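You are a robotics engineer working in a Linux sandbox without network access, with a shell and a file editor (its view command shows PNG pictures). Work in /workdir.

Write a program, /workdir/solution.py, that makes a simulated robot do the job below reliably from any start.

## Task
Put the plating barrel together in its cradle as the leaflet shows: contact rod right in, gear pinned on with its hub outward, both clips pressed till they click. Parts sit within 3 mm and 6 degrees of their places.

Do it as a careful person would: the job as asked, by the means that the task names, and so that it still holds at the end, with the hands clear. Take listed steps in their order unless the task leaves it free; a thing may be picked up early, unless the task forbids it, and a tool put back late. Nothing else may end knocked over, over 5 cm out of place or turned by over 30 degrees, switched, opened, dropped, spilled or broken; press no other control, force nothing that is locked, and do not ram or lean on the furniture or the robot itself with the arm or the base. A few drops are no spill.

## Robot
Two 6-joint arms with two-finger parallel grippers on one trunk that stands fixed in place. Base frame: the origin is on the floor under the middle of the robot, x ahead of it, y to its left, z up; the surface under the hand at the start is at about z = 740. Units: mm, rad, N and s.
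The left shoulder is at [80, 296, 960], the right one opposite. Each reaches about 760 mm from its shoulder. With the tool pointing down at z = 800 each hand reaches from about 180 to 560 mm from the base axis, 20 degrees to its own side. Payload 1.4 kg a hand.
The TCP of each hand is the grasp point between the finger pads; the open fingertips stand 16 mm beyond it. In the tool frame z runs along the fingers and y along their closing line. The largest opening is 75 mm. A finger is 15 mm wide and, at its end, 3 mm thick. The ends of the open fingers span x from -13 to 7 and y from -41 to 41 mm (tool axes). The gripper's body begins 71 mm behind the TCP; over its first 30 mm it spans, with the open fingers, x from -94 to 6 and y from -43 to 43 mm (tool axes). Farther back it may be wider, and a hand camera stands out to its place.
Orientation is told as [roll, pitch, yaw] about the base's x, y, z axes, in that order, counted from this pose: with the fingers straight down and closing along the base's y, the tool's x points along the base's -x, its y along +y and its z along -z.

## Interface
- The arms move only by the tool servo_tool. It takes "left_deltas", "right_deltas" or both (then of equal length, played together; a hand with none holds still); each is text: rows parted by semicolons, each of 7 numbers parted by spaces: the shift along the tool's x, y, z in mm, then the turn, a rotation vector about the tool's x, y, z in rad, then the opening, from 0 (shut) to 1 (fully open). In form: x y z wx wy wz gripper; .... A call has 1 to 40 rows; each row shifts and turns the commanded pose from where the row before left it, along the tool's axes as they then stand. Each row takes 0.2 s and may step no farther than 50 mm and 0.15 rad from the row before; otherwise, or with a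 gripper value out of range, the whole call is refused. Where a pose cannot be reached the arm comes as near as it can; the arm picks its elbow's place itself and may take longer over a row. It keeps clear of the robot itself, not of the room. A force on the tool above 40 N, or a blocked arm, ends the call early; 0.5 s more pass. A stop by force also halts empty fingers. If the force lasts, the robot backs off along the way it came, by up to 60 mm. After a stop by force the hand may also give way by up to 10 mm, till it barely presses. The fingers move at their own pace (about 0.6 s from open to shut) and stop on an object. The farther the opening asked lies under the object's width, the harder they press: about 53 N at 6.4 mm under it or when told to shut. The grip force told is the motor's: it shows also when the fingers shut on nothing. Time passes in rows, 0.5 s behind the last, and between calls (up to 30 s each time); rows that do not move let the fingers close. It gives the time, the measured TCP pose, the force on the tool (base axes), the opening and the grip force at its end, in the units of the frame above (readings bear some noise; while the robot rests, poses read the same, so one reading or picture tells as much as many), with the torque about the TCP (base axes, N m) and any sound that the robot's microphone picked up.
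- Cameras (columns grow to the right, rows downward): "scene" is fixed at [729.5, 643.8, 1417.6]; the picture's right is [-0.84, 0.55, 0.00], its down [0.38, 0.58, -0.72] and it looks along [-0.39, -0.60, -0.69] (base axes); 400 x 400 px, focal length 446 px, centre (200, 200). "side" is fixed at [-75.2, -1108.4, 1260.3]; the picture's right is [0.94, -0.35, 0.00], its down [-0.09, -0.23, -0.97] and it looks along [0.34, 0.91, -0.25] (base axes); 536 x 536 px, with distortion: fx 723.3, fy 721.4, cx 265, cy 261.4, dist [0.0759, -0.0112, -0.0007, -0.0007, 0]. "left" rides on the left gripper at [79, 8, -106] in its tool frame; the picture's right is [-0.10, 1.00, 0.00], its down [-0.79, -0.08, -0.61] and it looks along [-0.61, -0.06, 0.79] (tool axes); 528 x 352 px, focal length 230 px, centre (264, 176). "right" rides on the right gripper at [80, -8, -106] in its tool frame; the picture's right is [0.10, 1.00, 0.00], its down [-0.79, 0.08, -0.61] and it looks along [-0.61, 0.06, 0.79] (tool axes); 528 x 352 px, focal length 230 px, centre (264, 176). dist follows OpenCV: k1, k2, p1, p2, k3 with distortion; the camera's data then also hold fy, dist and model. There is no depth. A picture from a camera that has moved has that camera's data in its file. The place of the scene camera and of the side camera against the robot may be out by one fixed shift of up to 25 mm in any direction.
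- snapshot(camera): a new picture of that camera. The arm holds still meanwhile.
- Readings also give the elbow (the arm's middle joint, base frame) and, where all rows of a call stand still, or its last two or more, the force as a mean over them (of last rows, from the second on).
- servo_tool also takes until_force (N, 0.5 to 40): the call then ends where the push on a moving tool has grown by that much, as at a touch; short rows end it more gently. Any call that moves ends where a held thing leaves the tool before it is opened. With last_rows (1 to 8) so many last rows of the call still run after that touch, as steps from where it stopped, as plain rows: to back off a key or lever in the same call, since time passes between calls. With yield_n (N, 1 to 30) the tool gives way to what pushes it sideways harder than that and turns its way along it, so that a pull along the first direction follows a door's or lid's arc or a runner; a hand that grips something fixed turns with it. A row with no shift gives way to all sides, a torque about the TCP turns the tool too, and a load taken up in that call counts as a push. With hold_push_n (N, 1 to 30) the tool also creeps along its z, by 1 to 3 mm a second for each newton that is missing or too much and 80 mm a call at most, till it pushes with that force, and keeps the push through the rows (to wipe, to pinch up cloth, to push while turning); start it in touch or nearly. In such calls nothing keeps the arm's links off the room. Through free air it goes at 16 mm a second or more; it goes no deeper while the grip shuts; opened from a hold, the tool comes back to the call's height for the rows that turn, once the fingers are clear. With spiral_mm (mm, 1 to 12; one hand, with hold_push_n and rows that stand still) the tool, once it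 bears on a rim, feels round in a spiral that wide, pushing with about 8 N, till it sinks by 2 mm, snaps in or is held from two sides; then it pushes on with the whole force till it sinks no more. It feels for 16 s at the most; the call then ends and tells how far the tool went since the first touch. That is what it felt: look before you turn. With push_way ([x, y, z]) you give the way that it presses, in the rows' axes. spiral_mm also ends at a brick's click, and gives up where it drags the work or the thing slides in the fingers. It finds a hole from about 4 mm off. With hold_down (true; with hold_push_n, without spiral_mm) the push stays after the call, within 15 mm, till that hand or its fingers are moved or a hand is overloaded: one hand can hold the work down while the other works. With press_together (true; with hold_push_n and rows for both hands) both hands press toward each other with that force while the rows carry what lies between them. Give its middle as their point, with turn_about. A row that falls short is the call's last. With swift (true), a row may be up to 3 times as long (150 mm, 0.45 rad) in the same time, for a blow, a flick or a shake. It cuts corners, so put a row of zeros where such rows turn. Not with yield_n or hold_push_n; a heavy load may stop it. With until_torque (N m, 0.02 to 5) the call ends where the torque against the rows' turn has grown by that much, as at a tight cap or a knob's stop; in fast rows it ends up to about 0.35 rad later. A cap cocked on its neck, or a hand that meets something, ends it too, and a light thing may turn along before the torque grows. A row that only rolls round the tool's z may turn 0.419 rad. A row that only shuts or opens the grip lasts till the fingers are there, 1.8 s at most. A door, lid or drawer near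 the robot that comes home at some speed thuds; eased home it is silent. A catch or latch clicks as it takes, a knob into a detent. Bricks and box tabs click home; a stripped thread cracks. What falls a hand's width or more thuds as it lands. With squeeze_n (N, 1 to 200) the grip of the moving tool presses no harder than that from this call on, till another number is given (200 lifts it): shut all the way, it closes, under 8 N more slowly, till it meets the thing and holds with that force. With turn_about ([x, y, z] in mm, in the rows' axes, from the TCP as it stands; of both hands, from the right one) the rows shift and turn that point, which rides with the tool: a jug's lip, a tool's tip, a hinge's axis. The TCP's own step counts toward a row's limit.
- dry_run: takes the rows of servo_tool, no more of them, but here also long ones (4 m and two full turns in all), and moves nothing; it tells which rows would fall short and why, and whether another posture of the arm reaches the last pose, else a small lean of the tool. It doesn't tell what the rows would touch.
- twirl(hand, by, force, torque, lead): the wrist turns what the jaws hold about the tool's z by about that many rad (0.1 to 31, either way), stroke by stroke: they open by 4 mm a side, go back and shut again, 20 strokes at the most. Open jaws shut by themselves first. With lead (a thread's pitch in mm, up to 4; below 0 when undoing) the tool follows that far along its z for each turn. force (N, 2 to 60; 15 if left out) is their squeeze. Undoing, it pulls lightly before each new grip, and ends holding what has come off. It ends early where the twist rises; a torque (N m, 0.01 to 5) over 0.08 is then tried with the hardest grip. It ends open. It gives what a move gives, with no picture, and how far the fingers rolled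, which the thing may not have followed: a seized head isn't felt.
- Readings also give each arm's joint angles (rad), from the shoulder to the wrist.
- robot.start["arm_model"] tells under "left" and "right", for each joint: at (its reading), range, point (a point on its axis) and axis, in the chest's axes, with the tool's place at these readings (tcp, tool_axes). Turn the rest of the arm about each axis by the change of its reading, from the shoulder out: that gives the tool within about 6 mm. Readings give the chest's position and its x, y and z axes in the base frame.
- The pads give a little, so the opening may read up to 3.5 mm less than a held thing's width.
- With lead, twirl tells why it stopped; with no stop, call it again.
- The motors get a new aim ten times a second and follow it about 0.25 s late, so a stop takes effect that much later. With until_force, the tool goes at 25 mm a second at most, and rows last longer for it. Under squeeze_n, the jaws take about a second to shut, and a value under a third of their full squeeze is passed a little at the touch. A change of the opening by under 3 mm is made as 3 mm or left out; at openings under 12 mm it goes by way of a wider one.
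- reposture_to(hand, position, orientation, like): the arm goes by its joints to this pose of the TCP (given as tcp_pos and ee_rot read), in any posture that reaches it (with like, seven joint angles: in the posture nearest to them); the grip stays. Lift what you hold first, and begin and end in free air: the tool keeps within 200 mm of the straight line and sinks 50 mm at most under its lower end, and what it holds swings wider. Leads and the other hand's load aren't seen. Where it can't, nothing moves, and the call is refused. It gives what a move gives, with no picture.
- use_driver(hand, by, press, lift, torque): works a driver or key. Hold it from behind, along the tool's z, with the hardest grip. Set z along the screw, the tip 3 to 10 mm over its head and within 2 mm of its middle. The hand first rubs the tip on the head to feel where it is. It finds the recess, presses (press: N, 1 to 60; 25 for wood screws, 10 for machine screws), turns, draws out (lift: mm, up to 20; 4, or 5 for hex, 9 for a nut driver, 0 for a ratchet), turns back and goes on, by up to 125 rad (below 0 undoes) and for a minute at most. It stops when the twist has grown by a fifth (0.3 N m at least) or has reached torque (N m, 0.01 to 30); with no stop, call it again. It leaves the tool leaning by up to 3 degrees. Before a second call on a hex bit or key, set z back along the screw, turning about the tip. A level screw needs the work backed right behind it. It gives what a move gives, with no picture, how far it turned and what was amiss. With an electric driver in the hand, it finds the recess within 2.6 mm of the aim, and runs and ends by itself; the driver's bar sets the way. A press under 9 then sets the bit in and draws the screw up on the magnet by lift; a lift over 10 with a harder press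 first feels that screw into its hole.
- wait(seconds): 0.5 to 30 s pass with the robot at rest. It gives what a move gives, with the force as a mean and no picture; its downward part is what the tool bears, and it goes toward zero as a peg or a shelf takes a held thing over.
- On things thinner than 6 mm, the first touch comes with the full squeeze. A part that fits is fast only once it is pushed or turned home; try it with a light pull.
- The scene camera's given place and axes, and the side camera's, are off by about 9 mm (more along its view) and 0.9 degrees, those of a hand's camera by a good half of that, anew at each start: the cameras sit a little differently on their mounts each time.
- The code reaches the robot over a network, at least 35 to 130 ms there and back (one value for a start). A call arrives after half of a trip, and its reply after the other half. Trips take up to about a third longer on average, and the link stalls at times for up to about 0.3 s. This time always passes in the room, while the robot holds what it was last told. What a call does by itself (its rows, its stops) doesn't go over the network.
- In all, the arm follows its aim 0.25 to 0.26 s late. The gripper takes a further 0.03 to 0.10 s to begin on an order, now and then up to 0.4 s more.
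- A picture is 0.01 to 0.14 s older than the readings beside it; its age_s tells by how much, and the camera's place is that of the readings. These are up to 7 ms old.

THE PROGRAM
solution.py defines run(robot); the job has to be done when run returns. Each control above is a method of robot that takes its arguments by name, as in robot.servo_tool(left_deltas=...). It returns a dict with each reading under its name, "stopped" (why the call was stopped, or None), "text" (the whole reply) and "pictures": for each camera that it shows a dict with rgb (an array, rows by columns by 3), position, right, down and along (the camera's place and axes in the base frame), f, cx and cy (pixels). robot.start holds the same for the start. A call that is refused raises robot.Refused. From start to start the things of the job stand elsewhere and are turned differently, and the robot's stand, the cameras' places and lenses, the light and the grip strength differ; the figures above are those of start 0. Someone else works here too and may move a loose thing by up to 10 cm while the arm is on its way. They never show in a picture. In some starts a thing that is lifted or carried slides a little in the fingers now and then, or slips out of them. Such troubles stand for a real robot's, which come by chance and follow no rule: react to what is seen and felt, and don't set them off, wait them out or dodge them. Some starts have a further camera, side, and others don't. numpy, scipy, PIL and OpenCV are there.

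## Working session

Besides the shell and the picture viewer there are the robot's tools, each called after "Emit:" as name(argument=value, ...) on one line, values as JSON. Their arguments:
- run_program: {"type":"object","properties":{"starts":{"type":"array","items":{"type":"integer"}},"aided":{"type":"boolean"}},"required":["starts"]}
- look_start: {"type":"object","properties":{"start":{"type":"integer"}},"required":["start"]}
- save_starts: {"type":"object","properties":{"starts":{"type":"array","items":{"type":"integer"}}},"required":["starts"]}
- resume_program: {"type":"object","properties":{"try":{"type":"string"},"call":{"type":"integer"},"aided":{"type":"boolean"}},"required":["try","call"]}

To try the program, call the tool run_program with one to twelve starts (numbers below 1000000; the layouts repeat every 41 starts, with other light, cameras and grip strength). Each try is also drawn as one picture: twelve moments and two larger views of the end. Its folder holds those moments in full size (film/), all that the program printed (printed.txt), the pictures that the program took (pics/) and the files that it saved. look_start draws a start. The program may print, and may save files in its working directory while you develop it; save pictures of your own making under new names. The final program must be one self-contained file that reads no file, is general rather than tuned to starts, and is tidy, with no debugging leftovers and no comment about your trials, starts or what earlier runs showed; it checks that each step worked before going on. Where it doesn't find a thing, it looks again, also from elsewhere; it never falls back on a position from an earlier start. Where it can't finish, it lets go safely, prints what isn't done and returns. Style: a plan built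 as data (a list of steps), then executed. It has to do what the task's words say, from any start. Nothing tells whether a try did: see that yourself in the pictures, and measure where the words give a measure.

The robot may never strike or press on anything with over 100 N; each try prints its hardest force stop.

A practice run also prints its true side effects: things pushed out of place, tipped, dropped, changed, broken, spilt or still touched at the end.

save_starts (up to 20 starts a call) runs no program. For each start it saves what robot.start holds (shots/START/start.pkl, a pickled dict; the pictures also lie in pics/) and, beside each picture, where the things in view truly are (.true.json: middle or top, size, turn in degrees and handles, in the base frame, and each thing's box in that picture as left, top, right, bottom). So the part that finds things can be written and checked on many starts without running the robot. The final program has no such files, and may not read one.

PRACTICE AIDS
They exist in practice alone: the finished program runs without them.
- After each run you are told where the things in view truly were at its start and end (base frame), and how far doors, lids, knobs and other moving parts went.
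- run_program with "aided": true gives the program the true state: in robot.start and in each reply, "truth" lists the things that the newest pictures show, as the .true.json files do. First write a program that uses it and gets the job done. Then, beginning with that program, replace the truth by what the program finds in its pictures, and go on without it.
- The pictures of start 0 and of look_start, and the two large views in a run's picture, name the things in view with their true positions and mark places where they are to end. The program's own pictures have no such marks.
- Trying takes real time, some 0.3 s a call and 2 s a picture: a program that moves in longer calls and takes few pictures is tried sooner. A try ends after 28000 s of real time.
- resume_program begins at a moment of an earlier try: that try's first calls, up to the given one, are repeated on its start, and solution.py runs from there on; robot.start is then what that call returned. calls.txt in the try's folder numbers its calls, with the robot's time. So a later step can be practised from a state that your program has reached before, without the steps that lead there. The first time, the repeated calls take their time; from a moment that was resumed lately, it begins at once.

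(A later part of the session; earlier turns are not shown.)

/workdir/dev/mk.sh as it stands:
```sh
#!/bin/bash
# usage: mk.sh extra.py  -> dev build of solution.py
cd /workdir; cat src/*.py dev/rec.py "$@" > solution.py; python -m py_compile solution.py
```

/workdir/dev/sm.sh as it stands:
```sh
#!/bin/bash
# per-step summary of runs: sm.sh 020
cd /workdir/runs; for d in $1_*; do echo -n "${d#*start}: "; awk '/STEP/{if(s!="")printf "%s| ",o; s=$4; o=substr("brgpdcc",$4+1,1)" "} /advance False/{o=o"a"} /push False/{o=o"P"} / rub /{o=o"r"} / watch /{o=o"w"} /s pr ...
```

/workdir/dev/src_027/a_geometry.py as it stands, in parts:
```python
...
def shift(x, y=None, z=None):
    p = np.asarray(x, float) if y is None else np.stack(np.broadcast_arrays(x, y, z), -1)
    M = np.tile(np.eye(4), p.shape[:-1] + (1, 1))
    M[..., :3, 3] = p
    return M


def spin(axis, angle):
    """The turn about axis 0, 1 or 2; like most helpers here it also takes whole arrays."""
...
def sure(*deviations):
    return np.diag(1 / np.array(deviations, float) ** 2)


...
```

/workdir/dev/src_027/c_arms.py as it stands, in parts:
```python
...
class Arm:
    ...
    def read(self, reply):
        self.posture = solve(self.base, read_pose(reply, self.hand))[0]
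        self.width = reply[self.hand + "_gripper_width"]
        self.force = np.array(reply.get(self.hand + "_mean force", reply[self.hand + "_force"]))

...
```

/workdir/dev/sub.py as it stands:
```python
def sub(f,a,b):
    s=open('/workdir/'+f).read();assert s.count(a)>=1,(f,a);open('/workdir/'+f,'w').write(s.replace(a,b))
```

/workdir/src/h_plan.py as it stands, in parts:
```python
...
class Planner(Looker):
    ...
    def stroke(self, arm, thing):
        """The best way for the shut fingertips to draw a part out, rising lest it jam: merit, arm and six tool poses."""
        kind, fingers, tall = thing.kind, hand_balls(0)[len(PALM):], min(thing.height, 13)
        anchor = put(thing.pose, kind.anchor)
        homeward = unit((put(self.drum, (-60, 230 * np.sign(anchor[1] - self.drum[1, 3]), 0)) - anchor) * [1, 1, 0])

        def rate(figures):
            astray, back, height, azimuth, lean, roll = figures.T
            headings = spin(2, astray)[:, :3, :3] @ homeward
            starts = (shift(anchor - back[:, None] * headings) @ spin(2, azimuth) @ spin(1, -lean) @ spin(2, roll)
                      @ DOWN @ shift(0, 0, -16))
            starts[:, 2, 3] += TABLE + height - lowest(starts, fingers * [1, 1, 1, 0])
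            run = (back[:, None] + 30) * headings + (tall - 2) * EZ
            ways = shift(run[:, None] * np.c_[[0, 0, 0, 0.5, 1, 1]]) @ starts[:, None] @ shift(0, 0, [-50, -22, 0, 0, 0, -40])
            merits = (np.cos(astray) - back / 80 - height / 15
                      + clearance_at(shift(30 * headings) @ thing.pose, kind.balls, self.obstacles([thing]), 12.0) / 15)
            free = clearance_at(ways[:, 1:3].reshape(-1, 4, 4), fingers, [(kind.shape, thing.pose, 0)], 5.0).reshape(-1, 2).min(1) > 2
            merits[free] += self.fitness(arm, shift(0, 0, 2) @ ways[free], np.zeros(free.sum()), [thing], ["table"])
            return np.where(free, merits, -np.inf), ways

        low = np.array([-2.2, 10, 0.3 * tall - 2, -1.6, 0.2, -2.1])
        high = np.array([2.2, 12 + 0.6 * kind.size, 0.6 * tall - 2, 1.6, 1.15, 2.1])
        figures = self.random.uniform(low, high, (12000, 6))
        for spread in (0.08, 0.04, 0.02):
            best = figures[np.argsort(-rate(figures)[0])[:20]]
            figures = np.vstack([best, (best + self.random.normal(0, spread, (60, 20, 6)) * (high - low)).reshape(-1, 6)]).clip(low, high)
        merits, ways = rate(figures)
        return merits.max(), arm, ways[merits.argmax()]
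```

```bash
cd /workdir; cat src/j_assemble.py
```

```text
# ---------------------------------------------------------------- putting parts in

@dataclass(eq=False)
class Course:
    """The straight way on which a hand brings what it holds, or its fingertips, to a step's seat."""

    arm: Arm
    step: Step
    seat: np.ndarray          # where the held frame ends, in the drum's frame
    tip: np.ndarray           # the point that leads, in the held frame
    drum: np.ndarray          # the drum's pose as this hand last saw it
    known: np.ndarray = None  # and what is known of that
    watched: bool = False     # whether the other hand has seen it
    aside: np.ndarray = 0.0   # how far beside the way it feels
    told: float = 0.0         # the depth last commanded

    def tool(self, depth):
        return self.drum @ shift(self.aside - np.multiply.outer(depth, self.step.way)) @ self.seat @ inv(self.arm.held)

    @property
    def point(self):
        return put(self.arm.held, self.tip)

    @property
    def way(self):
        return self.drum[:3, :3] @ self.step.way

    @property
    def reached(self):
        return (put(self.tool(0), self.point) - put(self.arm.tool(), self.point)) @ self.way

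    @property
    def push(self):
        return -self.arm.force @ self.way

    @property
    def strain(self):
        """The push, and how far the hand trails its command, in one figure."""
        return self.push + 0.5 * (self.reached - self.told + self.arm.trim[:3] @ self.way)


class Assembler(Handler):
    TRIES = 14
    GRAIN = sure(0.3, 0.3, 0.3, 0.003, 0.003, 0.003)    # no picture tells a pose more finely
    DEPTH = sure(0.1, 0.1, 2.5, 0.015, 0.015, 0.001)    # nor this finely along its line of sight
    ENOUGH = 1.3                                        # the doubt with which a tip is brought to its mouth
    PERCHED = shift(3, 0, 7.5) @ spin(0, [0.11, -0.11]) # how the drum sits when one end has caught on the cradle
    FEELERS = ((1, 0), (-1, 0), (0, 1), (0, -1), (2, 0), (-2, 0), (0, 2), (0, -2), (1, 1), (-1, -1), (-1, 1), (1, -1))

    def __init__(self, robot):
        super().__init__(robot)
        self.done = {}

    def see_drum(self, sight, step):
        """The drum's frame as this picture shows it, and what is known of that."""
        held = [(arm.thing.kind.shape, arm.tool() @ arm.held) for arm in self.arms.values() if arm.thing]
        held += [(gripper_shape(arm.side, arm.width), arm.tool()) for arm in self.arms.values() if arm is not sight.arm]
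        covers = sight.covers(self.in_the_way(["drum"]) + held, 0.8)
        drum, known = self.drum, sure(2, 2, 2, 0.01, 0.01, 0.01)
        for move, reach, prior, least in ((HERE, 4, known, 0.27), (HERE, 12, known / 6, 0.31),
                                          *((move, 10, known / 25, 0.36) for move in self.PERCHED)):
            fit = sight.fit(DRUM, self.drum @ move, covers, prior, reach)
            if fit.quality > least and fit.amount > 7 * reach:
                drum, known = sight.camera @ fit.pose, prior + chained(fit.information, self.GRAIN)
                break
        return self.by_ribs(sight, step, drum, held) if step.clicks else drum, known

    def by_ribs(self, sight, step, drum, held):
        """Shift the drum's frame till a clip's seat lies between the door's ribs, seen by where their red ends."""
        x, y, side = combos(np.arange(-20, 21, 2), RIBS, (-1, 1))
        facing = side * (put(inv(drum), sight.camera[:3, 3])[1] - y) > 0
        edges, outward = put(drum, np.c_[x, y + 1.4 * side, 58.2 - 2 * facing]), np.outer(side, drum[:3, 1])
        clips = [(CLIP.shape, drum @ inv(self.drum) @ thing.pose) for done, thing in self.done.items() if done.clicks]
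        weights = sight.shows(edges + outward, sight.covers(held + clips, 1.2)) * np.where(y * step.seat[1, 3] > 0, 1, 0.15)
        shifts = np.arange(-5, 5.1, 0.2)

        def redness(out):
            points = put(inv(sight.camera), edges + out * outward + shifts[:, None, None] * drum[:3, 1])
            return sight.picture.at(sight.picture.chroma[..., 0], sight.picture.project(points)).clip(max=0.7) @ weights

        fall = (redness(-0.9) - redness(0.9)) / max(weights.sum(), 12)
        peak = np.maximum(0, fall - 0.6 * fall.max())
        return drum @ shift(0, shifts @ peak / peak.sum(), 0) if fall.max() > 0.08 else drum

    def watch(self, course):
        """Let the other hand see, from two sides, how the held part stands to the drum; corrects both by that."""
        arm, step, kind = course.arm, course.step, course.arm.thing.kind
        part = first = inv(course.drum) @ arm.tool() @ arm.held
        hold, frame_known = self.hold(arm, 2.5, 0.035), turned(course.known, part)
        known = chained(hold, frame_known)
        target, closing = put(arm.tool() @ arm.held, kind.tip), arm.tool()[:3, 1]
        taken = []

        def liking(directions):
            if taken:
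                return -((directions @ np.transpose(taken)) ** 2).max(1) - 0.5 * (directions @ step.way) ** 2
            return np.abs(directions @ closing) + 0.4 * np.minimum(directions[:, 2], 0.5)

        for _ in range(4):
            if len(taken) > 1 and doubt(known, kind.tip, step.way @ part[:3, :3]) < self.ENOUGH:
                break
            sight = self.look_at(target, (170, 270), liking)
            if sight is None:
                break
            drum, unsure = self.see_drum(sight, step)
            view = inv(sight.camera) @ drum @ part
            unsure = chained(turned(unsure, part), turned(self.DEPTH, inv(sightline(put(view, kind.middle))) @ view))
            others = [(shape, drum @ inv(self.drum) @ pose) for shape, pose in self.in_the_way()]
            covers = sight.covers(others + [(gripper_shape(arm.side, arm.width), drum @ part @ inv(arm.held))], 1.5)
            mark, fit, prior = self.fit_held(sight, arm, view, covers, known, unsure)
            if mark > 0.25:
                if prior is not known:
                    hold = self.hold(arm, 5, 0.15)
                part = part @ twist(np.linalg.solve(prior, chained(prior, unsure) @ untwist(inv(view) @ fit.pose)))
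                known = prior + chained(fit.information, unsure, self.GRAIN)
                taken.append(unit(sight.camera[:3, 3] - target))
        arm.held = arm.held @ twist(np.linalg.solve(hold, chained(hold, frame_known) @ untwist(inv(first) @ part)))
        course.drum = arm.tool() @ arm.held @ inv(part)
        self.park(self.other(arm))

    def measure(self, course):
        """Bring the hold and the drum's pose up to date with the hand's own camera; false if that leaves doubt."""
        sight, thing = self.snap(course.arm), course.arm.thing
        steady = thing and thing.kind.plain and self.see_held(sight)
        course.drum, course.known = self.see_drum(sight, course.step)
        mouth = put(course.seat, course.tip) - course.step.entry * course.step.way
        return steady and doubt(course.known, mouth, course.step.way) < self.ENOUGH

    def move(self, course, depth, tries=0, *free):
        course.told = depth
        if tries:
            self.aim(course.arm, course.tool(depth), course.point, tries, *free)
        else:
            self.glide(course.arm, course.tool(depth), rest=0)

    def line_up(self, course, short, doubtful):
        """Measure close before the mouth, and come into line with it."""
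        arm, step = course.arm, course.step
        self.move(course, step.entry + 13, 1)
        course.watched = not self.measure(course) or doubtful
        if course.watched:
            self.watch(course)
        tools = course.tool(np.linspace(short, step.entry, 3))
        room = self.room(arm, arm.reach(self.drum @ inv(course.drum) @ tools)[0], arm.width, but=[arm.thing], alone=True)
        if arm.reach(tools)[1].min() < 0.02 or room.min() < -4:
            raise Trouble(f"the {step.kind.name} cannot be put in as it sits in the fingers")
        if not course.watched:
            self.move(course, step.entry + 7, 2, course.way, 2)
            course.drum, course.known = self.see_drum(self.snap(arm), step)
        self.move(course, step.entry + 5.5, 4, course.way, 2)

    def advance(self, course, end):
        """Go on in strides to a depth, unless something holds the hand up or pushes it aside; gives the way left."""
        arm, step = course.arm, course.step
        while course.reached > end:
            guided = course.reached < step.entry - step.throat
            self.move(course, course.told - (np.clip(course.reached - end, 2.5, 8) if guided else 2.5))
            inside = course.reached < step.entry - 3
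            if course.strain > (10.5 if guided else 7):
                break
            miss = self.miss(arm, course.tool(course.told), course.point, course.way)
            if inside and np.linalg.norm(miss) > 3.8 + guided:
                break
            self.correct(arm, course.tool(course.told), course.point, miss, 1.8 * inside)
        return course.reached - end

    def bear(self, course, force):
        """Push along the way, from where the hand has got to."""
        arm = course.arm
        goal = arm.pressing(course.tool(course.reached), course.point, force * course.way)
        self.follow(arm, thread([arm.aimed, goal.clip(LOW + 0.01, HIGH - 0.01)], ease(2)), rest=0)

    def push_home(self, course):
        """Push with the step's force; false if a click was due and did not come."""
        step = course.step
        if step.clicks:
            if not course.watched:
                self.measure(course)
            self.move(course, 4, 4, course.way, 2)
            self.advance(course, 2)
        for force in np.arange(4, step.force + 5, 2.5):
            if course.push > step.force or course.reached < -12 or step.clicks and self.clicked:
                break
            self.bear(course, force)
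        self.relax(course.arm)
        return self.clicked or not step.clicks

    def rub(self, course):
        """Rub a plate that is held up to and fro along its slot; true if it then sinks."""
        before, swing = course.reached, np.outer(np.sin(np.arange(1, 13) * np.pi / 6), course.drum[:3, 0])
        for reach in (3, 4.5, -6):
            self.follow(course.arm, course.arm.reach(shift(reach * swing) @ course.tool(course.told))[0], rest=0)
            if course.reached < before - 2:
                return True
            if np.linalg.norm(self.miss(course.arm, course.tool(course.told), course.point, course.way)) > 5:
                break
        return False

    def feel_in(self, course, short, tries):
        """Advance to the seat and push the part home, or stop short of it; wherever it is held up, try to the side."""
        step, stuck, self.clicked = course.step, np.inf, False
        near, near_enough = np.minimum((4, 9), step.entry / 3)
        while self.advance(course, short + near) > near_enough - near or not (short or self.push_home(course)):
            if step.slotted and self.rub(course):
                continue
            if max(course.reached, 0) < stuck - 3.5:
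                stuck = max(course.reached, 0)
                x, y = step.plays[int(stuck < step.entry - 4.5)]
                feelers = dict.fromkeys((i * x, j * y) for i, j in self.FEELERS)
                untried = [course.aside + a * EX + b * np.cross(EX, step.way) for a, b in feelers if a or b][:tries]
            if not untried:
                return False
            course.aside = untried.pop(0)
            self.move(course, stuck + 5.5, 1, course.way)
        return True

    def in_line(self, course):
        """Whether the hand's camera shows the part on the line of its slot, and not beside it."""
        part = inv(self.see_drum(self.snap(course.arm), course.step)[0]) @ course.arm.tool() @ course.arm.held
        return abs(put(part, course.step.kind.heel[0])[1] - course.seat[1, 3]) < 3.2

    def put_in(self, arm, step, seat, short):
        """Bring the held part to its seat, or as near as its grip allows, and let go."""
        course, hover = Course(arm, step, seat, step.kind.tip, self.drum), step.entry + self.HOVER
        self.travel(arm, arm.reach(course.tool(hover))[0])
        for attempt in range(3):
            course.aside, arm.way_out = np.zeros(3), course.tool(hover)
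            self.line_up(course, short, attempt > 0)
            if self.feel_in(course, short, 6 + 3 * attempt) and (not step.slotted or self.in_line(course)):
                arm.way_out = course.tool(max(short + 32, min(step.entry, 45)))
                self.let_go(arm, "placed", 1.0)
                return
            arm.trim = np.zeros(6)
            self.move(course, step.entry + 9)
        raise Trouble(f"the {step.kind.name} would not go in")

    def inspect(self, step, thing):
        """Look at a part that was put in; gives its pose in the drum's frame, or None if it is not seen there."""
        kind = step.kind
        highest = put(self.drum @ step.seat, np.vstack(kind.shape.hulls))[:, 2].max()
        top = np.r_[put(self.drum @ step.seat, kind.heel[0])[:2], highest + 2]
        sight = self.look_at(top, (150, 200), lambda directions: np.abs(directions) @ step.view, [thing])
        if sight is None:
            return None
        drum = self.see_drum(sight, step)[0]
        others = [(DRUM, drum)] + [(other.kind.shape, drum @ inv(self.drum) @ other.pose)
                                   for other in self.done.values() if other is not thing]
        covers, back = sight.covers(others, -0.3), inv(sight.camera) @ drum
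        prior = turned(sure(*(0.9 + 3 * np.abs(step.way)), 0.03, 0.03, 0.03), frame(step.seat[:3, :3], np.zeros(3)))
        guesses = [shift(-depth * step.way) @ step.seat for depth in np.arange(0, min(step.entry + 5, 64), 3.0)]
        views = list(back @ np.array(guesses + [step.seat @ move for move in step.ajar]))
        if step.ajar:
            x, y, yaw = combos(np.arange(-24, 25, 2), np.arange(-36, 37, 2), np.arange(-30, 31, 2) * DEG)
            on_top = back @ shift(-step.entry * step.way) @ step.seat
            views += sight.picture.search(kind.shape, on_top, on_top @ shift(x, y, 0) @ spin(2, yaw) @ inv(on_top), covers, 2.5)
        fits = [Fit(kind.shape, sight.picture, covers, view, view, prior, (2, 1.2, 0.7, 0.5)) for view in views]
        marks = [sight.rate(kind, fit, covers) * (1.1 if fit is fits[0] else 1) for fit in fits]
        return inv(back) @ fits[np.argmax(marks)].pose if max(marks) > 0.2 else None

    def press(self, step, thing, depth):
        """Push a part home with the fingertips."""
        heel, opening = step.kind.heel
        rolls, leans = combos(np.arange(24) * 15 * DEG, np.arange(-42, 73, 6) * DEG)
        facing = frame(np.c_[EX, np.cross(step.way, EX), step.way], put(step.seat, heel))
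        seats = facing @ spin(2, rolls) @ spin(1, -leans)
        holds = shift(np.where(leans > 0, 7.0, -6.5) * np.minimum(1, np.abs(leans) / 0.1), 0, 16.2)
        ways = self.drum @ shift(-np.outer([0, depth + 4, depth + self.HOVER], step.way)) @ (seats @ inv(holds))[:, None]
        close = ["drum"] + list(self.done.values())
        merits = [self.fitness(arm, ways, np.full(len(ways), opening), [thing], close) - np.abs(leans - 0.2)
                  for arm in self.arms.values()]
        hand, k = np.unravel_index(np.argmax(merits), (2, len(ways)))
        if merits[hand][k] == -np.inf:
            raise Trouble(f"no hand can press the {step.kind.name}")
        arm = self.arms[HANDS[hand]]
        course = Course(arm, step, seats[k], np.zeros(3), self.drum)
        self.take(arm)
        arm.opening, arm.held = opening, holds[k]
        arm.way_out = course.tool(depth + self.HOVER)
        self.travel(arm, arm.reach(arm.way_out)[0])
        self.measure(course)
        self.move(course, depth + 6, 3)
        self.advance(course, 3)
        self.push_home(course)
        self.back_out(arm)

    def settle(self, step, thing):
        """See that a part that was put in is home. If it isn't, press it, or else leave it to be taken anew."""
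        pressed = missed = 0
        for _ in range(6):
            if step.clicks and self.clicked:
                return
            pose = self.inspect(step, thing)
            if pose is None:
                missed += 1
                if missed > 1 and not thing.trust:
                    break
                continue
            thing.pose, thing.trust = self.drum @ pose, 1.0
            points = np.vstack(step.kind.shape.hulls)
            off = put(step.seat, points) - put(pose, points)
            depths = off @ step.way - 0.9 * bool(pressed)
            ajar = np.linalg.norm(np.cross(off.mean(0), step.way)) > 3
            tilt = np.linalg.norm(np.cross(untwist(pose @ inv(step.seat))[3:], step.way))
            if depths.mean() < 1.9 and depths.max() < 3.3 and tilt < 0.09 and not ajar and (pressed or not step.clicks):
                return
            if pressed == 3 or ajar and (step.ajar or step.clicks):
                break
            if depths.mean() > 1 or step.clicks:
                self.press(step, thing, depths.max())
                pressed += 1
        if pose is None:
            thing.state, thing.trust, thing.pose = "loose", 0.0, None if thing.trust else thing.pose
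        elif step.way[2]:
            thing.state, thing.trust, thing.lift = "loose", 0.4, max(LIFT, step.entry + 15)
        raise Trouble(f"the {step.kind.name} is not in its place")

    def bring(self, step, thing):
        """Put a loose part in; or, where no grip suits that, bring it to a better place on the table."""
        choice, direct = self.choose(thing, step)
        if choice.merit == -np.inf or choice.merit < -2 - thing.rakings and thing.height < 35:
            self.rake(thing)
            return
        self.take_up(thing, choice)
        if choice.then:
            self.pass_on(thing, choice)
            choice = choice.then
        if direct:
            self.put_in(choice.arm, step, choice.goal, step.kind.shorts[choice.grip])
        else:
            thing.detours += 1
            self.set_down(choice.arm, choice.goal)
            thing.shunned = 0.0

    def carry_out(self, step):
        thing = None
        for _ in range(self.TRIES):
            try:
                for arm in self.arms.values():
                    if arm.thing:
                        self.put_away(arm)
                if thing is None or thing.state != "placed":
                    thing = self.locate(step.kind)
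                    self.bring(step, thing)
                if thing.state == "placed":
                    self.settle(step, thing)
                    self.done[step] = thing
                    return
            except TROUBLES as trouble:
                print(f"{step.name}: {trouble}")
                self.recover()
        raise Trouble(f"gave up on the {step.kind.name}")

    def finish(self):
        """Set down what is still held and take the hands away."""
        for arm in self.arms.values():
            for _ in range(2):
                try:
                    if arm.thing:
                        self.put_away(arm)
                    self.park(arm)
                    break
                except TROUBLES as trouble:
                    print(trouble)
                    self.recover()


def run(robot):
    assembler = Assembler(robot)
    try:
        assembler.survey()
        for step in PLAN:
            assembler.carry_out(step)
    except TROUBLES as trouble:
        print(trouble)
    assembler.finish()
    undone = [step.name for step in PLAN if step not in assembler.done]
    print("Not done: " + "; ".join(undone) if undone else "The barrel is put together.")
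```

```bash
cd /workdir; cat dev/t71.py; cat dev/env.py; cat dev/x4.py; cat dev/rec.py
```

```text
exec(open('/workdir/dev/t16.py').read().split("if __name__")[0])
import resource
for n,at in eval(sys.argv[1]):
    P=world(n,Planner)
    for step,thing in list(zip(PLAN,P.things))[:3]: thing.pose=P.drum@step.seat;thing.state='placed'
    t=P.things[3]
    if at: t.pose=shift(put(P.drum,(*at,-61.6))-t.middle)@t.pose
    for a in P.arms.values():
        t0=time.time();m,_,w=P.stroke(a,t);ps,r=a.reach(w)
        print(n,put(inv(P.drum),t.middle),a.hand,'%.1f'%m,'room',P.room(a,ps,0,but=[t,'table'],alone=True).round(),'elbow %.2f'%ps[:,2].min(),'run',(w[4]-w[2])[:3,3].round(),'z',w[2][:3,2],'%.0fs'%(time.time()-t0),resource.getrusage(0).ru_maxrss//1024,flush=True)
import glob,pickle,sys,time,os
for f in sorted(glob.glob('/workdir/src/*.py')): exec(compile(open(f).read(),f,'exec'))
np.set_printoptions(suppress=True,precision=2,linewidth=200)
def draw(pic,items,sc=3,crop=None,gain=1.0):
    im=cv2.resize((255*(pic.rgb[...,::-1]/255)**(1/gain)).astype(np.uint8),None,fx=sc,fy=sc,interpolation=cv2.INTER_CUBIC)
    for U,col in items:
        for u in U: cv2.circle(im,tuple(np.round(((u+.5)*sc-.5)*16).astype(int)),12,col,-1,cv2.LINE_AA,4)
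    if crop is not None: im=im[int(max(0,crop[1])*sc):int(crop[3]*sc),int(max(0,crop[0])*sc):int(crop[2]*sc)]
    return im
def tile(ims,cols,path='/workdir/v/m.png',labels=None):
    H=max(i.shape[0] for i in ims);W=max(i.shape[1] for i in ims);rows=(len(ims)+cols-1)//cols
    M=np.zeros((rows*H,cols*W,3),np.uint8)
    for k,i in enumerate(ims):
        M[k//cols*H:k//cols*H+i.shape[0],k%cols*W:k%cols*W+i.shape[1]]=i
        if labels: cv2.putText(M,str(labels[k]),(k%cols*W+3,k//cols*H+14),0,0.5,(0,255,255),1)
    cv2.imwrite(path,M)
# development only: traces
_run=run;_T0=_tm.process_time();_KN={BAFFLE:'baffle plate',ROD:'contact rod',GEAR:'drive gear',PIN:'lock pin',DOOR:'barrel door',CLIP:'door clip'}
_F=[];_Fi=Fit.__init__
def _fi(s,shape,pictures,covers,*a):
    _Fi(s,shape,pictures,covers,*a);s.shape,s.covers,s.picture=shape,covers,pictures;_F.append(s);_F[:]=[f for f in _F[-60:] if f.picture is pictures]
    if shape is not DRUM and len(getattr(pictures,'fits',range(99)))<20: pictures.fits.append(s)
Fit.__init__=_fi
def _log(s,*a):
    with open('trace.txt','a') as f: print('%3d %4.0fs'%(len(s.robot.log),s.robot.t),*a,file=f)
def _over(s,sight,tag,pick):
    L=[f for f in _F if f.picture is sight.picture and pick(f)]
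    if L:
        f=L[-1];s.robot.note(tag=tag,pic=sight.n,px=sight.picture.outline(f.shape,f.pose,f.covers)[1].astype(np.float32),q=f.quality,view=f.pose);return f
def _v(x,n=1): return '['+' '.join('%.*f'%(n,a) for a in x)+']'
def _d(A,B): x=untwist(inv(A)@B);return _v(x[:3])+_v(x[3:]/DEG)
_As=Assembler
class Assembler(_As):
    def snap(s,arm):
        g=super().snap(arm);g.n=len(s.robot.log)-1;s.last=g;g.fits=g.picture.fits=[];getattr(s,'watched',[]).append(g);del getattr(s,'watched',[])[:-4]
        s.robot.note(tag='snap',pic=g.n,hand=arm.hand,posture=g.posture,width=g.width,errors=arm.errors,mount=arm.mount,cast=arm.cast,drum=s.drum,held=arm.held if arm.thing else None,
            things=[(KINDS.index(t.kind),t.pose,t.trust,t.state) for t in s.things],fixtures={k:v[1] for k,v in s.fixtures.items()});return g
    def err(s,t):
        T=s.robot.truth
        if t.pose is None or _KN[t.kind] not in T or 'barrel drum' not in T: return ''
        if not hasattr(s,'off'): s.off=s.drum[:3,3]-(np.array(T['barrel drum'][0]['centre'])+[0,13,-6])
        return min((t.middle-s.off-np.r_[x['centre'],750][:3] for x in T[_KN[t.kind]]),key=np.linalg.norm).round(1)
    def find_leaflet(s): super().find_leaflet();s.qs=_v([g.drum.quality if g.drum else 0 for g in s.sights[2:]],2)
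    def survey(s):
        super().survey();_log(s,'survey cpu %.0f'%(_tm.process_time()-_T0),'drum',_v(s.drum[:3,3]),'leaflet',s.fixtures['leaflet'][0] is LEAFLET,_v((inv(s.drum)@s.fixtures['leaflet'][1])[:2,3],0),'q',s.qs,'cast',[_v(a.cast,2) for a in s.arms.values()])
        for t in s.things: _log(s,'  ',t.kind.name,'%.2f'%t.trust,'' if t.pose is None else _v(put(inv(s.drum),t.middle),0),s.err(t))
    def locate(s,kind):
        t=super().locate(kind);_log(s,'locate',kind.name,'%.2f'%t.trust,_v(put(inv(s.drum),t.middle),0),s.err(t));_over(s,t.sight,'locate',lambda f:np.allclose(t.sight.camera@f.pose,t.pose));return t
    def choose(s,t,step):
        c,d=super().choose(t,step);k=t.kind;T=t.pose@k.grips[c.grip]
        _log(s,'choose',c.arm.hand,'exchange' if c.then else 'direct' if d else 'detour','merit %.1f width %.0f lean %.0f spot'%(c.merit,k.widths[c.grip],np.degrees(np.arcsin(-T[2,0]))),'cpu %.0f'%(_tm.process_time()-_T0));s.cur=t;s.was=t.pose;return c,d
    def lower(s,arm,tool,*hs):
        point=s.PADS
        if not arm.thing and len(hs)<2:
            f=_over(s,s.last,'pregrasp',lambda f:np.allclose(s.last.camera@f.pose,s.cur.pose));_log(s,' pregrasp q %.2f'%(f.quality if f else 0),_d(s.was,s.cur.pose),s.err(s.cur))
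        h=super().lower(arm,tool,*hs);_log(s,' lower %.1f'%h,'miss',_v(s.miss(arm,tool,point)),'F',_v(arm.force,0));return h
    def grip(s,arm,o,**k): super().grip(arm,o,**k);_log(s,' grip %.0f -> %.1f'%(o,arm.width))
    def see_held(s,g):
        a=g.arm;H=a.held;r=super().see_held(g);f=_over(s,g,'held',lambda f:np.allclose(a.mount@f.pose,a.held));k=a.thing.kind;m=f.quality if f else 0
        _log(s,' held %.2f'%m,'tip',_v(put(a.held,k.tip)-put(H,k.tip)),'turn',_v(untwist(a.held@inv(H))[3:]/DEG),'w %.1f'%a.width,'' if r else 'DOUBT');return r
    def by_ribs(s,g,step,drum,held):
        D=super().by_ribs(g,step,drum,held);s.ribs='ribs %.1f'%(inv(drum)@D)[1,3];return D
    def see_drum(s,g,step):
        s.ribs='';D,K=super().see_drum(g,step);L=[f for f in _F if f.picture is g.picture and f.shape is DRUM];f=max(L,key=lambda f:f.quality*min(1,f.amount/100)**.5);_over(s,g,'drum',lambda x:x is f)
        p=put(step.seat,step.kind.tip)-step.entry*step.way
        _log(s,' drum %.2f/%.0f'%(f.quality,f.amount),s.ribs,'mouth',_v(put(D,p)-put(s.drum,p)),_v(untwist(inv(s.drum)@D)[3:]/DEG));s.D=D;return D,K
    def true(s,c):
        T={};k=c.step.kind
        for t in s.robot.log[s.last.n][2].get('truth') or []: T.setdefault(t['name'],[]).append(t)
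        if _KN[k] not in T or 'barrel drum' not in T or not c.arm.thing: return ''
        est=put(inv(c.drum)@c.arm.tool()@c.arm.held,k.middle);o=np.array(T['barrel drum'][0]['centre'])+[0,13,-6]
        return 'ERR '+_v(min((est-(np.r_[t['centre'],0][:3]-o) for t in T[_KN[k]]),key=np.linalg.norm))
    def measure(s,c):
        r=super().measure(c);_log(s,' measured',bool(r),s.true(c));return r
    def move(s,c,depth,tries=0,*a):
        n=len(s.robot.log);super().move(c,depth,tries,*a);m=s.miss(c.arm,c.tool(depth),c.point)
        t='%.0f:%.1f%s%s'%(depth,c.reached,_v(np.delete(-m,np.abs(c.way).argmax())),'F%.0f'%c.push)+('*' if s.robot.log[-1][2].get('heard') else '')
        if hasattr(s,'rows'): s.rows.append(t)
        else: _log(s,'  move',t,'x%d'%(len(s.robot.log)-n),'aside',_v(np.zeros(3)+c.aside),'trim',_v(c.arm.trim[:3]))
    def bear(s,c,f):
        super().bear(c,f);m=s.miss(c.arm,c.tool(0),c.point);s.rows.append('f%.0f:%.1f%s%s'%(f,c.reached,_v(np.delete(-m,np.abs(c.way).argmax())),_v(c.arm.force,0))+('*' if s.robot.log[-1][2].get('heard') else ''))
    def _rows(s,name,f,*a):
        old=s.__dict__.get('rows');s.rows=[];r=None
        try: r=f(*a);return r
        finally:
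            rows=s.rows;del s.rows
            if old is not None: s.rows=old
            _log(s,' '+name,(r<=0) if name=='advance' and r is not None else r,' '.join(rows if len(rows)<14 else rows[:8]+['..']+rows[-4:]))
    def advance(s,*a): return s._rows('advance',super().advance,*a)
    def rub(s,c):
        n=len(s.robot.log);b=c.reached;r=super().rub(c);_log(s,' rub',r,'x%d'%(len(s.robot.log)-n),'%.1f -> %.1f'%(b,c.reached),'F%.0f'%c.push,_v(-s.miss(c.arm,c.tool(c.told),c.point)[:2]));return r
    def push_home(s,*a): return s._rows('push',super().push_home,*a)
    def in_line(s,c):
        r=super().in_line(c);_log(s,' in line',r,_v(put(inv(s.D)@c.arm.tool()@c.arm.held,c.step.kind.heel[0])));return r
    def rake(s,t):
        _log(s,'rake');s.cur=t;s.was=t.pose;super().rake(t);_log(s,'raked',_v(put(inv(s.drum),t.middle),0),[(_v(a.posture,2),_v(a.force,0)) for a in s.arms.values()])
    def pass_on(s,t,c):
        _log(s,'pass on',_v(c.goal[:3,3],0),'width %.0f'%t.kind.widths[c.then.grip]);s.watched=[]
        try: super().pass_on(t,c)
        finally:
            for g in s.watched:
                f=max(g.fits,key=lambda f:g.rate(t.kind,f,f.covers));s.robot.note(tag='pass',pic=g.n,px=g.picture.outline(f.shape,f.pose,f.covers)[1].astype(np.float32),q=f.quality,view=f.pose);_log(s,'  seen',g.n,'%.2f'%g.rate(t.kind,f,f.covers),_d(c.goal,g.camera@f.pose))
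        _log(s,'passed')
    def put_away(s,a): _log(s,'put away');super().put_away(a)
    def inspect(s,step,t):
        d=super().inspect(step,t);g=s.last;back=inv(g.camera)@s.D;L=[f for f in _F if f.picture is g.picture and f.shape is step.kind.shape]
        if L:
            f=max(L,key=lambda f:f.quality*min(1,.4+g.paint(step.kind,f.pose,f.covers)[0]));_over(s,g,'inspect',lambda x:x is f);P=inv(back)@f.pose
            tr=[(np.round(np.array(x['centre'])+getattr(s,'off',0)-s.drum[:3,3],1).tolist(),x['yaw'],x.get('tilt')) for x in s.robot.truth.get(_KN[step.kind],[]) if len(x['centre'])==3]
            _log(s,'inspect',d is not None,'q %.2f'%f.quality,_v(P[:3,3]-step.seat[:3,3]),_v(untwist(P@inv(step.seat))[3:]/DEG),tr)
        return d
    def watch(s,c):
        a=c.arm;H=a.held;s.watched=[];P=inv(c.drum)@a.tool()@H;super().watch(c);k=c.step.kind;q=[];Q=inv(c.drum)@a.tool()@a.held
        for g in s.watched:
            L=[f for f in g.fits if f.shape is k.shape];f=max(L,key=lambda f:f.quality*min(1,f.amount/100)**.5);q.append('%.2f/%.0f'%(f.quality,f.amount)+_v(unit(g.camera[:3,3]-put(a.tool()@H,k.tip))))
            s.robot.note(tag='watch',pic=g.n,px=g.picture.outline(f.shape,f.pose,f.covers)[1].astype(np.float32),q=f.quality,view=f.pose)
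        _log(s,' watch',*q,'tip',_v(put(Q,k.tip)-put(P,k.tip)),'turn',_v(untwist(Q@inv(P))[3:]/DEG),s.true(c))
    def press(s,*a): _log(s,'press');super().press(*a)
    def recover(s):
        if 'where it was' in repr(__import__('sys').exc_info()[1]): _log(s,[('%.2f/%.0f'%(f.quality,f.amount),_d(s.was,s.last.camera@f.pose)) for f in s.last.fits[:5]])
        _log(s,'TROUBLE',repr(__import__('sys').exc_info()[1]));super().recover()
    def carry_out(s,step):
        k=PLAN.index(step)
        if k>=STOP: raise Trouble('stop')
        if step in s.done: return
        _log(s,'STEP',k,step.name)
        with open('state%d.pkl'%k,'wb') as f: _P(f).dump(({a:b for a,b in s.__dict__.items() if a not in('robot','last','watched','rows')},s.robot.truth))
        super().carry_out(step)
_ID=[*KINDS,*PLAN,DRUM,JIG,LEAFLET,BAFFLE.holder,ROD.holder]
class _P(_pk.Pickler):
    def persistent_id(s,o):
        if isinstance(o,Sight): return 'none'
        if type(o) is Arm: return ('arm',o.hand,{k:v for k,v in o.__dict__.items()})
        if type(o) is Thing: return ('thing',id(o),dict(o.__dict__))
        for i,x in enumerate(_ID):
            if o is x: return i
        if type(o) is Shape: return ('shape',dict(o.__dict__))
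class _U(_pk.Unpickler):
    seen={}
    def persistent_load(s,p):
        if p=='none': return None
        if isinstance(p,int): return _ID[p]
        if p[0]=='shape': o=Shape(1);o.__dict__.update(p[1]);return o
        if p[:2] not in s.seen:
            o=s.seen[p[:2]]=Arm(p[1],s.start) if p[0]=='arm' else Thing(None);o.__dict__.update(p[2])
        return s.seen[p[:2]]
def _resume(s):
    u=_U(open(RESUME,'rb'));u.start=s.robot._first;d,s.robot.truth=u.load();s.__dict__.update(d);s.sights=[]
    for a in s.arms.values(): a.read(s.robot.start);a.cast=tuple(a.cast)
STOP=99;RESUME=None
def run(robot):
    R=Rec(robot)
    if RESUME:
        R._first=_pk.load(open(RESUME.rsplit('/',1)[0]+'/log.pkl','rb'))['start'];R.start={**R._first,**{k:v for k,v in robot.start.items() if k!='pictures'}};Assembler.survey=_resume
    try: _run(R)
    finally: R.save();print('t %.0f cpu %.0f MB %d'%(R.t,_tm.process_time()-_T0,__import__('resource').getrusage(0).ru_maxrss//1024))
# development only: records every call
import pickle as _pk,time as _tm
np.set_printoptions(suppress=True,precision=2,linewidth=200)
class Rec:
    def __init__(s,robot):
        s._r=robot;s.start=robot.start;s.Refused=robot.Refused;s.log=[];s.notes=[];s.t=0;s.truth={};s._t(robot.start)
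    def _t(s,r):
        names={t['name'] for t in r.get('truth') or []}
        for n in names:
            L=[t for t in r['truth'] if t['name']==n]
            if len(L)>=len(s.truth.get(n,[])): s.truth[n]=L
    def __getattr__(s,name):
        def call(**kw):
            r=getattr(s._r,name)(**kw);s.t=r.get('t',s.t);s._t(r)
            k=dict(r)
            if name!='snapshot': k.pop('pictures',None)
            s.log.append((name,kw,k));return r
        return call
    def note(s,**kw): s.notes.append(dict(n=len(s.log),**kw))
    def save(s): _pk.dump(dict(start=s.start,log=s.log,notes=s.notes),open('log.pkl','wb'))
```

```bash
cd /workdir; export OMP_NUM_THREADS=1; python - <<'E'
exec(open('/workdir/dev/sub.py').read())
sub('src/h_plan.py',"low = np.array([-2.2, 10,","low = np.array([-1.7, 10,")
sub('src/h_plan.py',"high = np.array([2.2, 12 +","high = np.array([1.7, 12 +")
sub('src/j_assemble.py',"""    GRAIN = sure(0.3, 0.3, 0.3, 0.003, 0.003, 0.003)    # no picture tells a pose more finely
    DEPTH = sure(0.1, 0.1, 2.5, 0.015, 0.015, 0.001)    # nor this finely along its line of sight
    ENOUGH = 1.3                                        # the doubt with which a tip is brought to its mouth
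    PERCHED = shift(3, 0, 7.5) @ spin(0, [0.11, -0.11]) # how""","""    GRAIN = sure(0.3, 0.3, 0.3, 0.003, 0.003, 0.003)       # no picture tells a pose more finely
    DEPTH = sure(0.1, 0.1, 2.5, 0.015, 0.015, 0.001)       # nor this finely along its line of sight
    ENOUGH = 1.3                                           # the doubt with which a tip is brought to its mouth
    PERCHED = shift(3, 0, 7.5) @ spin(0, [0.11, -0.11])    # how""")
E
python dev/t71.py "[(20,None),(10,None),(28,None),(20,(0,-110))]"
```

```text
20 [  42.  -115.   -61.6] left -inf room [-40. -39. -30. -30. -31. -26.] elbow -1.33 run [-10. -46.  11.] z [ 0.02 -0.83 -0.56] 2s 136
20 [  42.  -115.   -61.6] right 2.0 room [19. 17.  7.  6.  6. 12.] elbow -0.62 run [-55.   6.  11.] z [ 0.5   0.51 -0.7 ] 8s 139
10 [ 94.  -99.  -61.6] left -inf room [-23. -27. -25. -24. -22. -21.] elbow -1.33 run [-17. -44.  11.] z [ 0.02 -0.83 -0.56] 3s 139
10 [ 94.  -99.  -61.6] right 2.5 room [15. 12.  9. 13. 14. 22.] elbow -0.54 run [ -2. -47.  11.] z [ 0.5   0.59 -0.64] 6s 148
28 [ 255.  -242.   -61.6] left -inf room [-19. -19. -18. -17. -19. -16.] elbow -1.33 run [-42. -21.  11.] z [ 0.02 -0.83 -0.56] 1s 148
28 [ 255.  -242.   -61.6] right 2.3 room [ 8. 11. 10.  9. 14. 26.] elbow -0.68 run [-49. -32.  11.] z [ 0.88  0.07 -0.46] 3s 148
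20 [   0.  -110.   -61.6] left 1.2 room [24.  9.  5.  2.  3. 14.] elbow -0.65 run [ 54. -29.  11.] z [ 0.87 -0.09 -0.48] 7s 148
20 [   0.  -110.   -61.6] right 2.0 room [17. 13.  9.  8.  6. 14.] elbow 0.01 run [ 38. -30.  11.] z [ 0.69  0.1  -0.72] 12s 148
```

```bash
cd /workdir; bash dev/mk.sh dev/x4.py; cp -r src dev/src_028
```

```text
(no output)
```

Emit:
run_program(starts=[184,225,266,174,215,151,192,107], aided=true)

```text
start 184: the program ran to its end; ended at 1054 s after 499 calls; force stops 0; side effects: none; picture: runs/028_start184/film.png
truly, at the start (base frame, mm): baffle plate middle [475.0, 180.0, 785.0], turned -90.0 degrees; contact rod middle [695.0, 224.0, 755.0], turned 90.0 degrees; drive gear middle [467.0, -78.0, 749.0], turned -78.0 degrees; lock pin middle [637.0, -65.0, 746.0], turned -69.0 degrees; barrel door middle [495.0, 64.0, 753.0], turned 96.0 degrees; door clip middle [569.0, -113.0, 755.0], turned -94.0 degrees; door clip middle [488.0, -214.0, 755.0], turned -178.0 degrees
truly, at the end (base frame, mm): baffle plate middle [595.0, 51.0, 812.0], turned -112.0 degrees; contact rod middle [596.0, 95.0, 808.0], turned -178.0 degrees; drive gear middle [595.0, -43.0, 808.0], turned 180.0 degrees; lock pin middle [595.0, -61.0, 813.0], turned 111.0 degrees; barrel door middle [595.0, 51.0, 867.0], turned 90.0 degrees; door clip middle [596.0, 96.0, 867.0], turned -90.0 degrees; door clip middle [595.0, 6.0, 867.0], turned 89.0 degrees
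contact rod right in: the fingers missed the contact rod
The barrel is put together.
t 1054 cpu 172 MB 256

start 225: the program ran to its end; ended at 904 s after 439 calls; force stops 0; side effects: none; picture: runs/028_start225/film.png
truly, at the start (base frame, mm): baffle plate middle [475.0, 180.0, 785.0], turned -90.0 degrees; contact rod middle [695.0, 224.0, 755.0], turned 90.0 degrees; drive gear middle [467.0, -78.0, 749.0], turned -78.0 degrees; lock pin middle [637.0, -65.0, 746.0], turned -69.0 degrees; barrel door middle [495.0, 64.0, 753.0], turned 96.0 degrees; door clip middle [569.0, -113.0, 755.0], turned -94.0 degrees; door clip middle [488.0, -214.0, 755.0], turned -178.0 degrees
truly, at the end (base frame, mm): baffle plate middle [596.0, 52.0, 812.0], turned -118.0 degrees; contact rod middle [596.0, 95.0, 808.0], turned -6.0 degrees; drive gear middle [596.0, -43.0, 808.0], turned 179.0 degrees; lock pin middle [596.0, -60.0, 813.0], turned 56.0 degrees; barrel door middle [596.0, 52.0, 867.0], turned 90.0 degrees; door clip middle [596.0, 6.0, 867.0], turned -91.0 degrees; door clip middle [596.0, 96.0, 867.0], turned -90.0 degrees
The barrel is put together.
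t 904 cpu 138 MB 252

start 266: the program ran to its end; ended at 1076 s after 530 calls; force stops 0; side effects: none; picture: runs/028_start266/film.png
truly, at the start (base frame, mm): baffle plate middle [475.0, 180.0, 785.0], turned -90.0 degrees; contact rod middle [695.0, 224.0, 755.0], turned 90.0 degrees; drive gear middle [467.0, -78.0, 749.0], turned -78.0 degrees; lock pin middle [637.0, -65.0, 746.0], turned -69.0 degrees; barrel door middle [495.0, 64.0, 753.0], turned 96.0 degrees; door clip middle [569.0, -113.0, 755.0], turned -94.0 degrees; door clip middle [488.0, -214.0, 755.0], turned -178.0 degrees
truly, at the end (base frame, mm): baffle plate middle [594.0, 50.0, 812.0], turned 125.0 degrees; contact rod middle [594.0, 93.0, 808.0], turned -177.0 degrees; drive gear middle [594.0, -45.0, 808.0], turned 125.0 degrees; lock pin middle [594.0, -62.0, 813.0], turned -27.0 degrees; barrel door middle [594.0, 50.0, 867.0], turned 90.0 degrees; door clip middle [594.0, 94.0, 867.0], turned -91.0 degrees; door clip middle [594.0, 4.0, 867.0], turned 90.0 degrees
gear onto the shaft, hub outward: the gear slipped out of the fingers
door onto the collar: the door is not in its place
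The barrel is put together.
t 1076 cpu 158 MB 258

start 174: the program ran to its end; ended at 1749 s after 695 calls; force stops 0; side effects: barrel pin on the floor; picture: runs/028_start174/film.png
truly, at the start (base frame, mm): baffle plate middle [425.0, 230.0, 785.0], turned -90.0 degrees; contact rod middle [645.0, 273.0, 755.0], turned 90.0 degrees; drive gear middle [416.0, -45.0, 749.0], turned -67.0 degrees; lock pin middle [639.0, 1.0, 746.0], turned -96.0 degrees; barrel door middle [427.0, 114.0, 753.0], turned -73.0 degrees; door clip middle [521.0, -64.0, 755.0], turned -110.0 degrees; door clip middle [554.0, -217.0, 755.0], turned -25.0 degrees
truly, at the end (base frame, mm): baffle plate middle [545.0, 100.0, 812.0], turned -92.0 degrees; contact rod middle [545.0, 145.0, 808.0], turned -175.0 degrees; drive gear middle [544.0, 7.0, 808.0], turned 109.0 degrees; lock pin middle [80.0, -308.0, 6.0], turned -35.0 degrees; barrel door middle [427.0, 114.0, 753.0], turned -73.0 degrees; door clip middle [521.0, -64.0, 755.0], turned -110.0 degrees; door clip middle [554.0, -217.0, 755.0], turned -25.0 degrees
pin through the shaft: the pin slipped out of the fingers
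pin through the shaft: the pin was not found
pin through the shaft: the pin was not found
pin through the shaft: the pin was not found
pin through the shaft: the pin was not found
pin through the shaft: the pin was not found
pin through the shaft: the pin was not found
pin through the shaft: the pin was not found
pin through the shaft: the pin was not found
pin through the shaft: the pin was not found
pin through the shaft: the pin was not found
pin through the shaft: the pin was not found
pin through the shaft: the pin was not found
pin through the shaft: the pin was not found
gave up on the pin
Not done: pin through the shaft; door onto the collar; clip at the gear's end; clip at the rod's end
t 1749 cpu 431 MB 458

start 215: the program ran to its end; ended at 969 s after 500 calls; force stops 0; side effects: none; picture: runs/028_start215/film.png
truly, at the start (base frame, mm): baffle plate middle [425.0, 230.0, 785.0], turned -90.0 degrees; contact rod middle [645.0, 274.0, 755.0], turned 90.0 degrees; drive gear middle [416.0, -45.0, 749.0], turned -67.0 degrees; lock pin middle [639.0, 1.0, 746.0], turned -96.0 degrees; barrel door middle [427.0, 114.0, 753.0], turned -73.0 degrees; door clip middle [521.0, -63.0, 755.0], turned -110.0 degrees; door clip middle [554.0, -216.0, 755.0], turned -25.0 degrees
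truly, at the end (base frame, mm): baffle plate middle [545.0, 99.0, 812.0], turned -111.0 degrees; contact rod middle [545.0, 144.0, 808.0], turned -175.0 degrees; drive gear middle [545.0, 5.0, 808.0], turned 127.0 degrees; lock pin middle [544.0, -12.0, 813.0], turned 138.0 degrees; barrel door middle [545.0, 99.0, 867.0], turned -90.0 degrees; door clip middle [545.0, 54.0, 867.0], turned -91.0 degrees; door clip middle [546.0, 144.0, 867.0], turned 90.0 degrees
gear onto the shaft, hub outward: the gear is not where it was
The barrel is put together.
t 969 cpu 121 MB 254

start 151: the program ran to its end; ended at 915 s after 442 calls; force stops 0; side effects: none; picture: runs/028_start151/film.png
truly, at the start (base frame, mm): baffle plate middle [375.0, 230.0, 785.0], turned -90.0 degrees; contact rod middle [595.0, 274.0, 755.0], turned 90.0 degrees; drive gear middle [367.0, -86.0, 749.0], turned -75.0 degrees; lock pin middle [750.0, -142.0, 746.0], turned -143.0 degrees; barrel door middle [377.0, 53.0, 753.0], turned 101.0 degrees; door clip middle [496.0, -104.0, 755.0], turned -116.0 degrees; door clip middle [457.0, -195.0, 755.0], turned -69.0 degrees
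truly, at the end (base frame, mm): contact rod middle [495.0, 145.0, 808.0], turned -3.0 degrees; drive gear middle [496.0, 7.0, 808.0], turned 154.0 degrees; lock pin middle [496.0, -10.0, 813.0], turned -116.0 degrees; barrel door middle [495.0, 101.0, 867.0], turned 90.0 degrees; door clip middle [496.0, 56.0, 867.0], turned -90.0 degrees; door clip middle [496.0, 146.0, 867.0], turned -90.0 degrees
The barrel is put together.
t 915 cpu 126 MB 254

start 192: the program ran to its end; ended at 940 s after 465 calls; force stops 0; side effects: none; picture: runs/028_start192/film.png
truly, at the start (base frame, mm): baffle plate middle [375.0, 230.0, 785.0], turned -90.0 degrees; contact rod middle [595.0, 273.0, 755.0], turned 90.0 degrees; drive gear middle [367.0, -86.0, 749.0], turned -75.0 degrees; lock pin middle [750.0, -142.0, 746.0], turned -143.0 degrees; barrel door middle [377.0, 53.0, 753.0], turned 101.0 degrees; door clip middle [495.0, -105.0, 755.0], turned -116.0 degrees; door clip middle [457.0, -195.0, 755.0], turned -69.0 degrees
truly, at the end (base frame, mm): baffle plate middle [496.0, 101.0, 812.0], turned 94.0 degrees; contact rod middle [496.0, 144.0, 808.0], turned -6.0 degrees; drive gear middle [496.0, 7.0, 808.0], turned 143.0 degrees; lock pin middle [496.0, -10.0, 813.0], turned -102.0 degrees; barrel door middle [496.0, 101.0, 867.0], turned 90.0 degrees; door clip middle [496.0, 146.0, 867.0], turned -90.0 degrees; door clip middle [496.0, 56.0, 867.0], turned 90.0 degrees
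The barrel is put together.
t 940 cpu 131 MB 270

start 107: the program ran to its end; ended at 899 s after 445 calls; force stops 0; side effects: none; picture: runs/028_start107/film.png
truly, at the start (base frame, mm): baffle plate middle [425.0, 130.0, 785.0], turned -90.0 degrees; contact rod middle [645.0, 174.0, 755.0], turned 90.0 degrees; drive gear middle [431.0, -176.0, 749.0], turned 58.0 degrees; lock pin middle [634.0, -87.0, 746.0], turned 177.0 degrees; barrel door middle [415.0, 3.0, 753.0], turned -72.0 degrees; door clip middle [535.0, -217.0, 755.0], turned -148.0 degrees; door clip middle [519.0, -288.0, 755.0], turned 140.0 degrees
truly, at the end (base frame, mm): baffle plate middle [546.0, 0.0, 812.0], turned -96.0 degrees; contact rod middle [546.0, 44.0, 808.0], turned -178.0 degrees; drive gear middle [546.0, -96.0, 808.0], turned 151.0 degrees; lock pin middle [545.0, -112.0, 813.0], turned 146.0 degrees; barrel door middle [546.0, 0.0, 867.0], turned -90.0 degrees; door clip middle [546.0, 45.0, 867.0], turned -90.0 degrees; door clip middle [545.0, -45.0, 867.0], turned 89.0 degrees
The barrel is put together.
t 899 cpu 134 MB 247
```

```bash
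cd /workdir; bash dev/sm.sh 028; awk '/STEP 3/,/not found/' runs/028_start174/trace.txt | cut -c1-220
```

```text
107: b war| r wp| g | p d| d w| c P| c w  891s
151: b war| r wp| g wp| p Kd| d w| c | c   906s
174: b warar| r wp| g w| p dTTTTTTTTTTTTTT  1737s
184: b w| r Twp| g | p dKKdaaa| d w| c | c d  1047s
192: b war| r wp| g waa| p Kd| d w| c P| c   934s
215: b wpp| r wp| g Twaaa| p d| d w| c | c d  962s
225: b w| r wp| g | p dKd| d w| c w| c d  896s
266: b w| r wp| g Tw| p dKd| d wTw| c w| c daaa  1070s
226  499s STEP 3 pin through the shaft
228  506s locate pin 0.43 [99 -98 -62] [4.8 1.5 0.5]
228  506s choose right detour merit -1.7 width 42 lean 48 spot cpu 73
231  522s  pregrasp q 0.39 [0.1 -5.4 0.9][-0.5 0.2 0.0] [4.4 7.  0.4]
238  530s  lower 0.0 miss [-1.2 -1.2 -0.0] F [-8 -4 1]
239  531s  grip 0 -> 39.5
241  537s TROUBLE Trouble('the pin slipped out of the fingers')
274  619s TROUBLE Trouble('the pin was not found')
```

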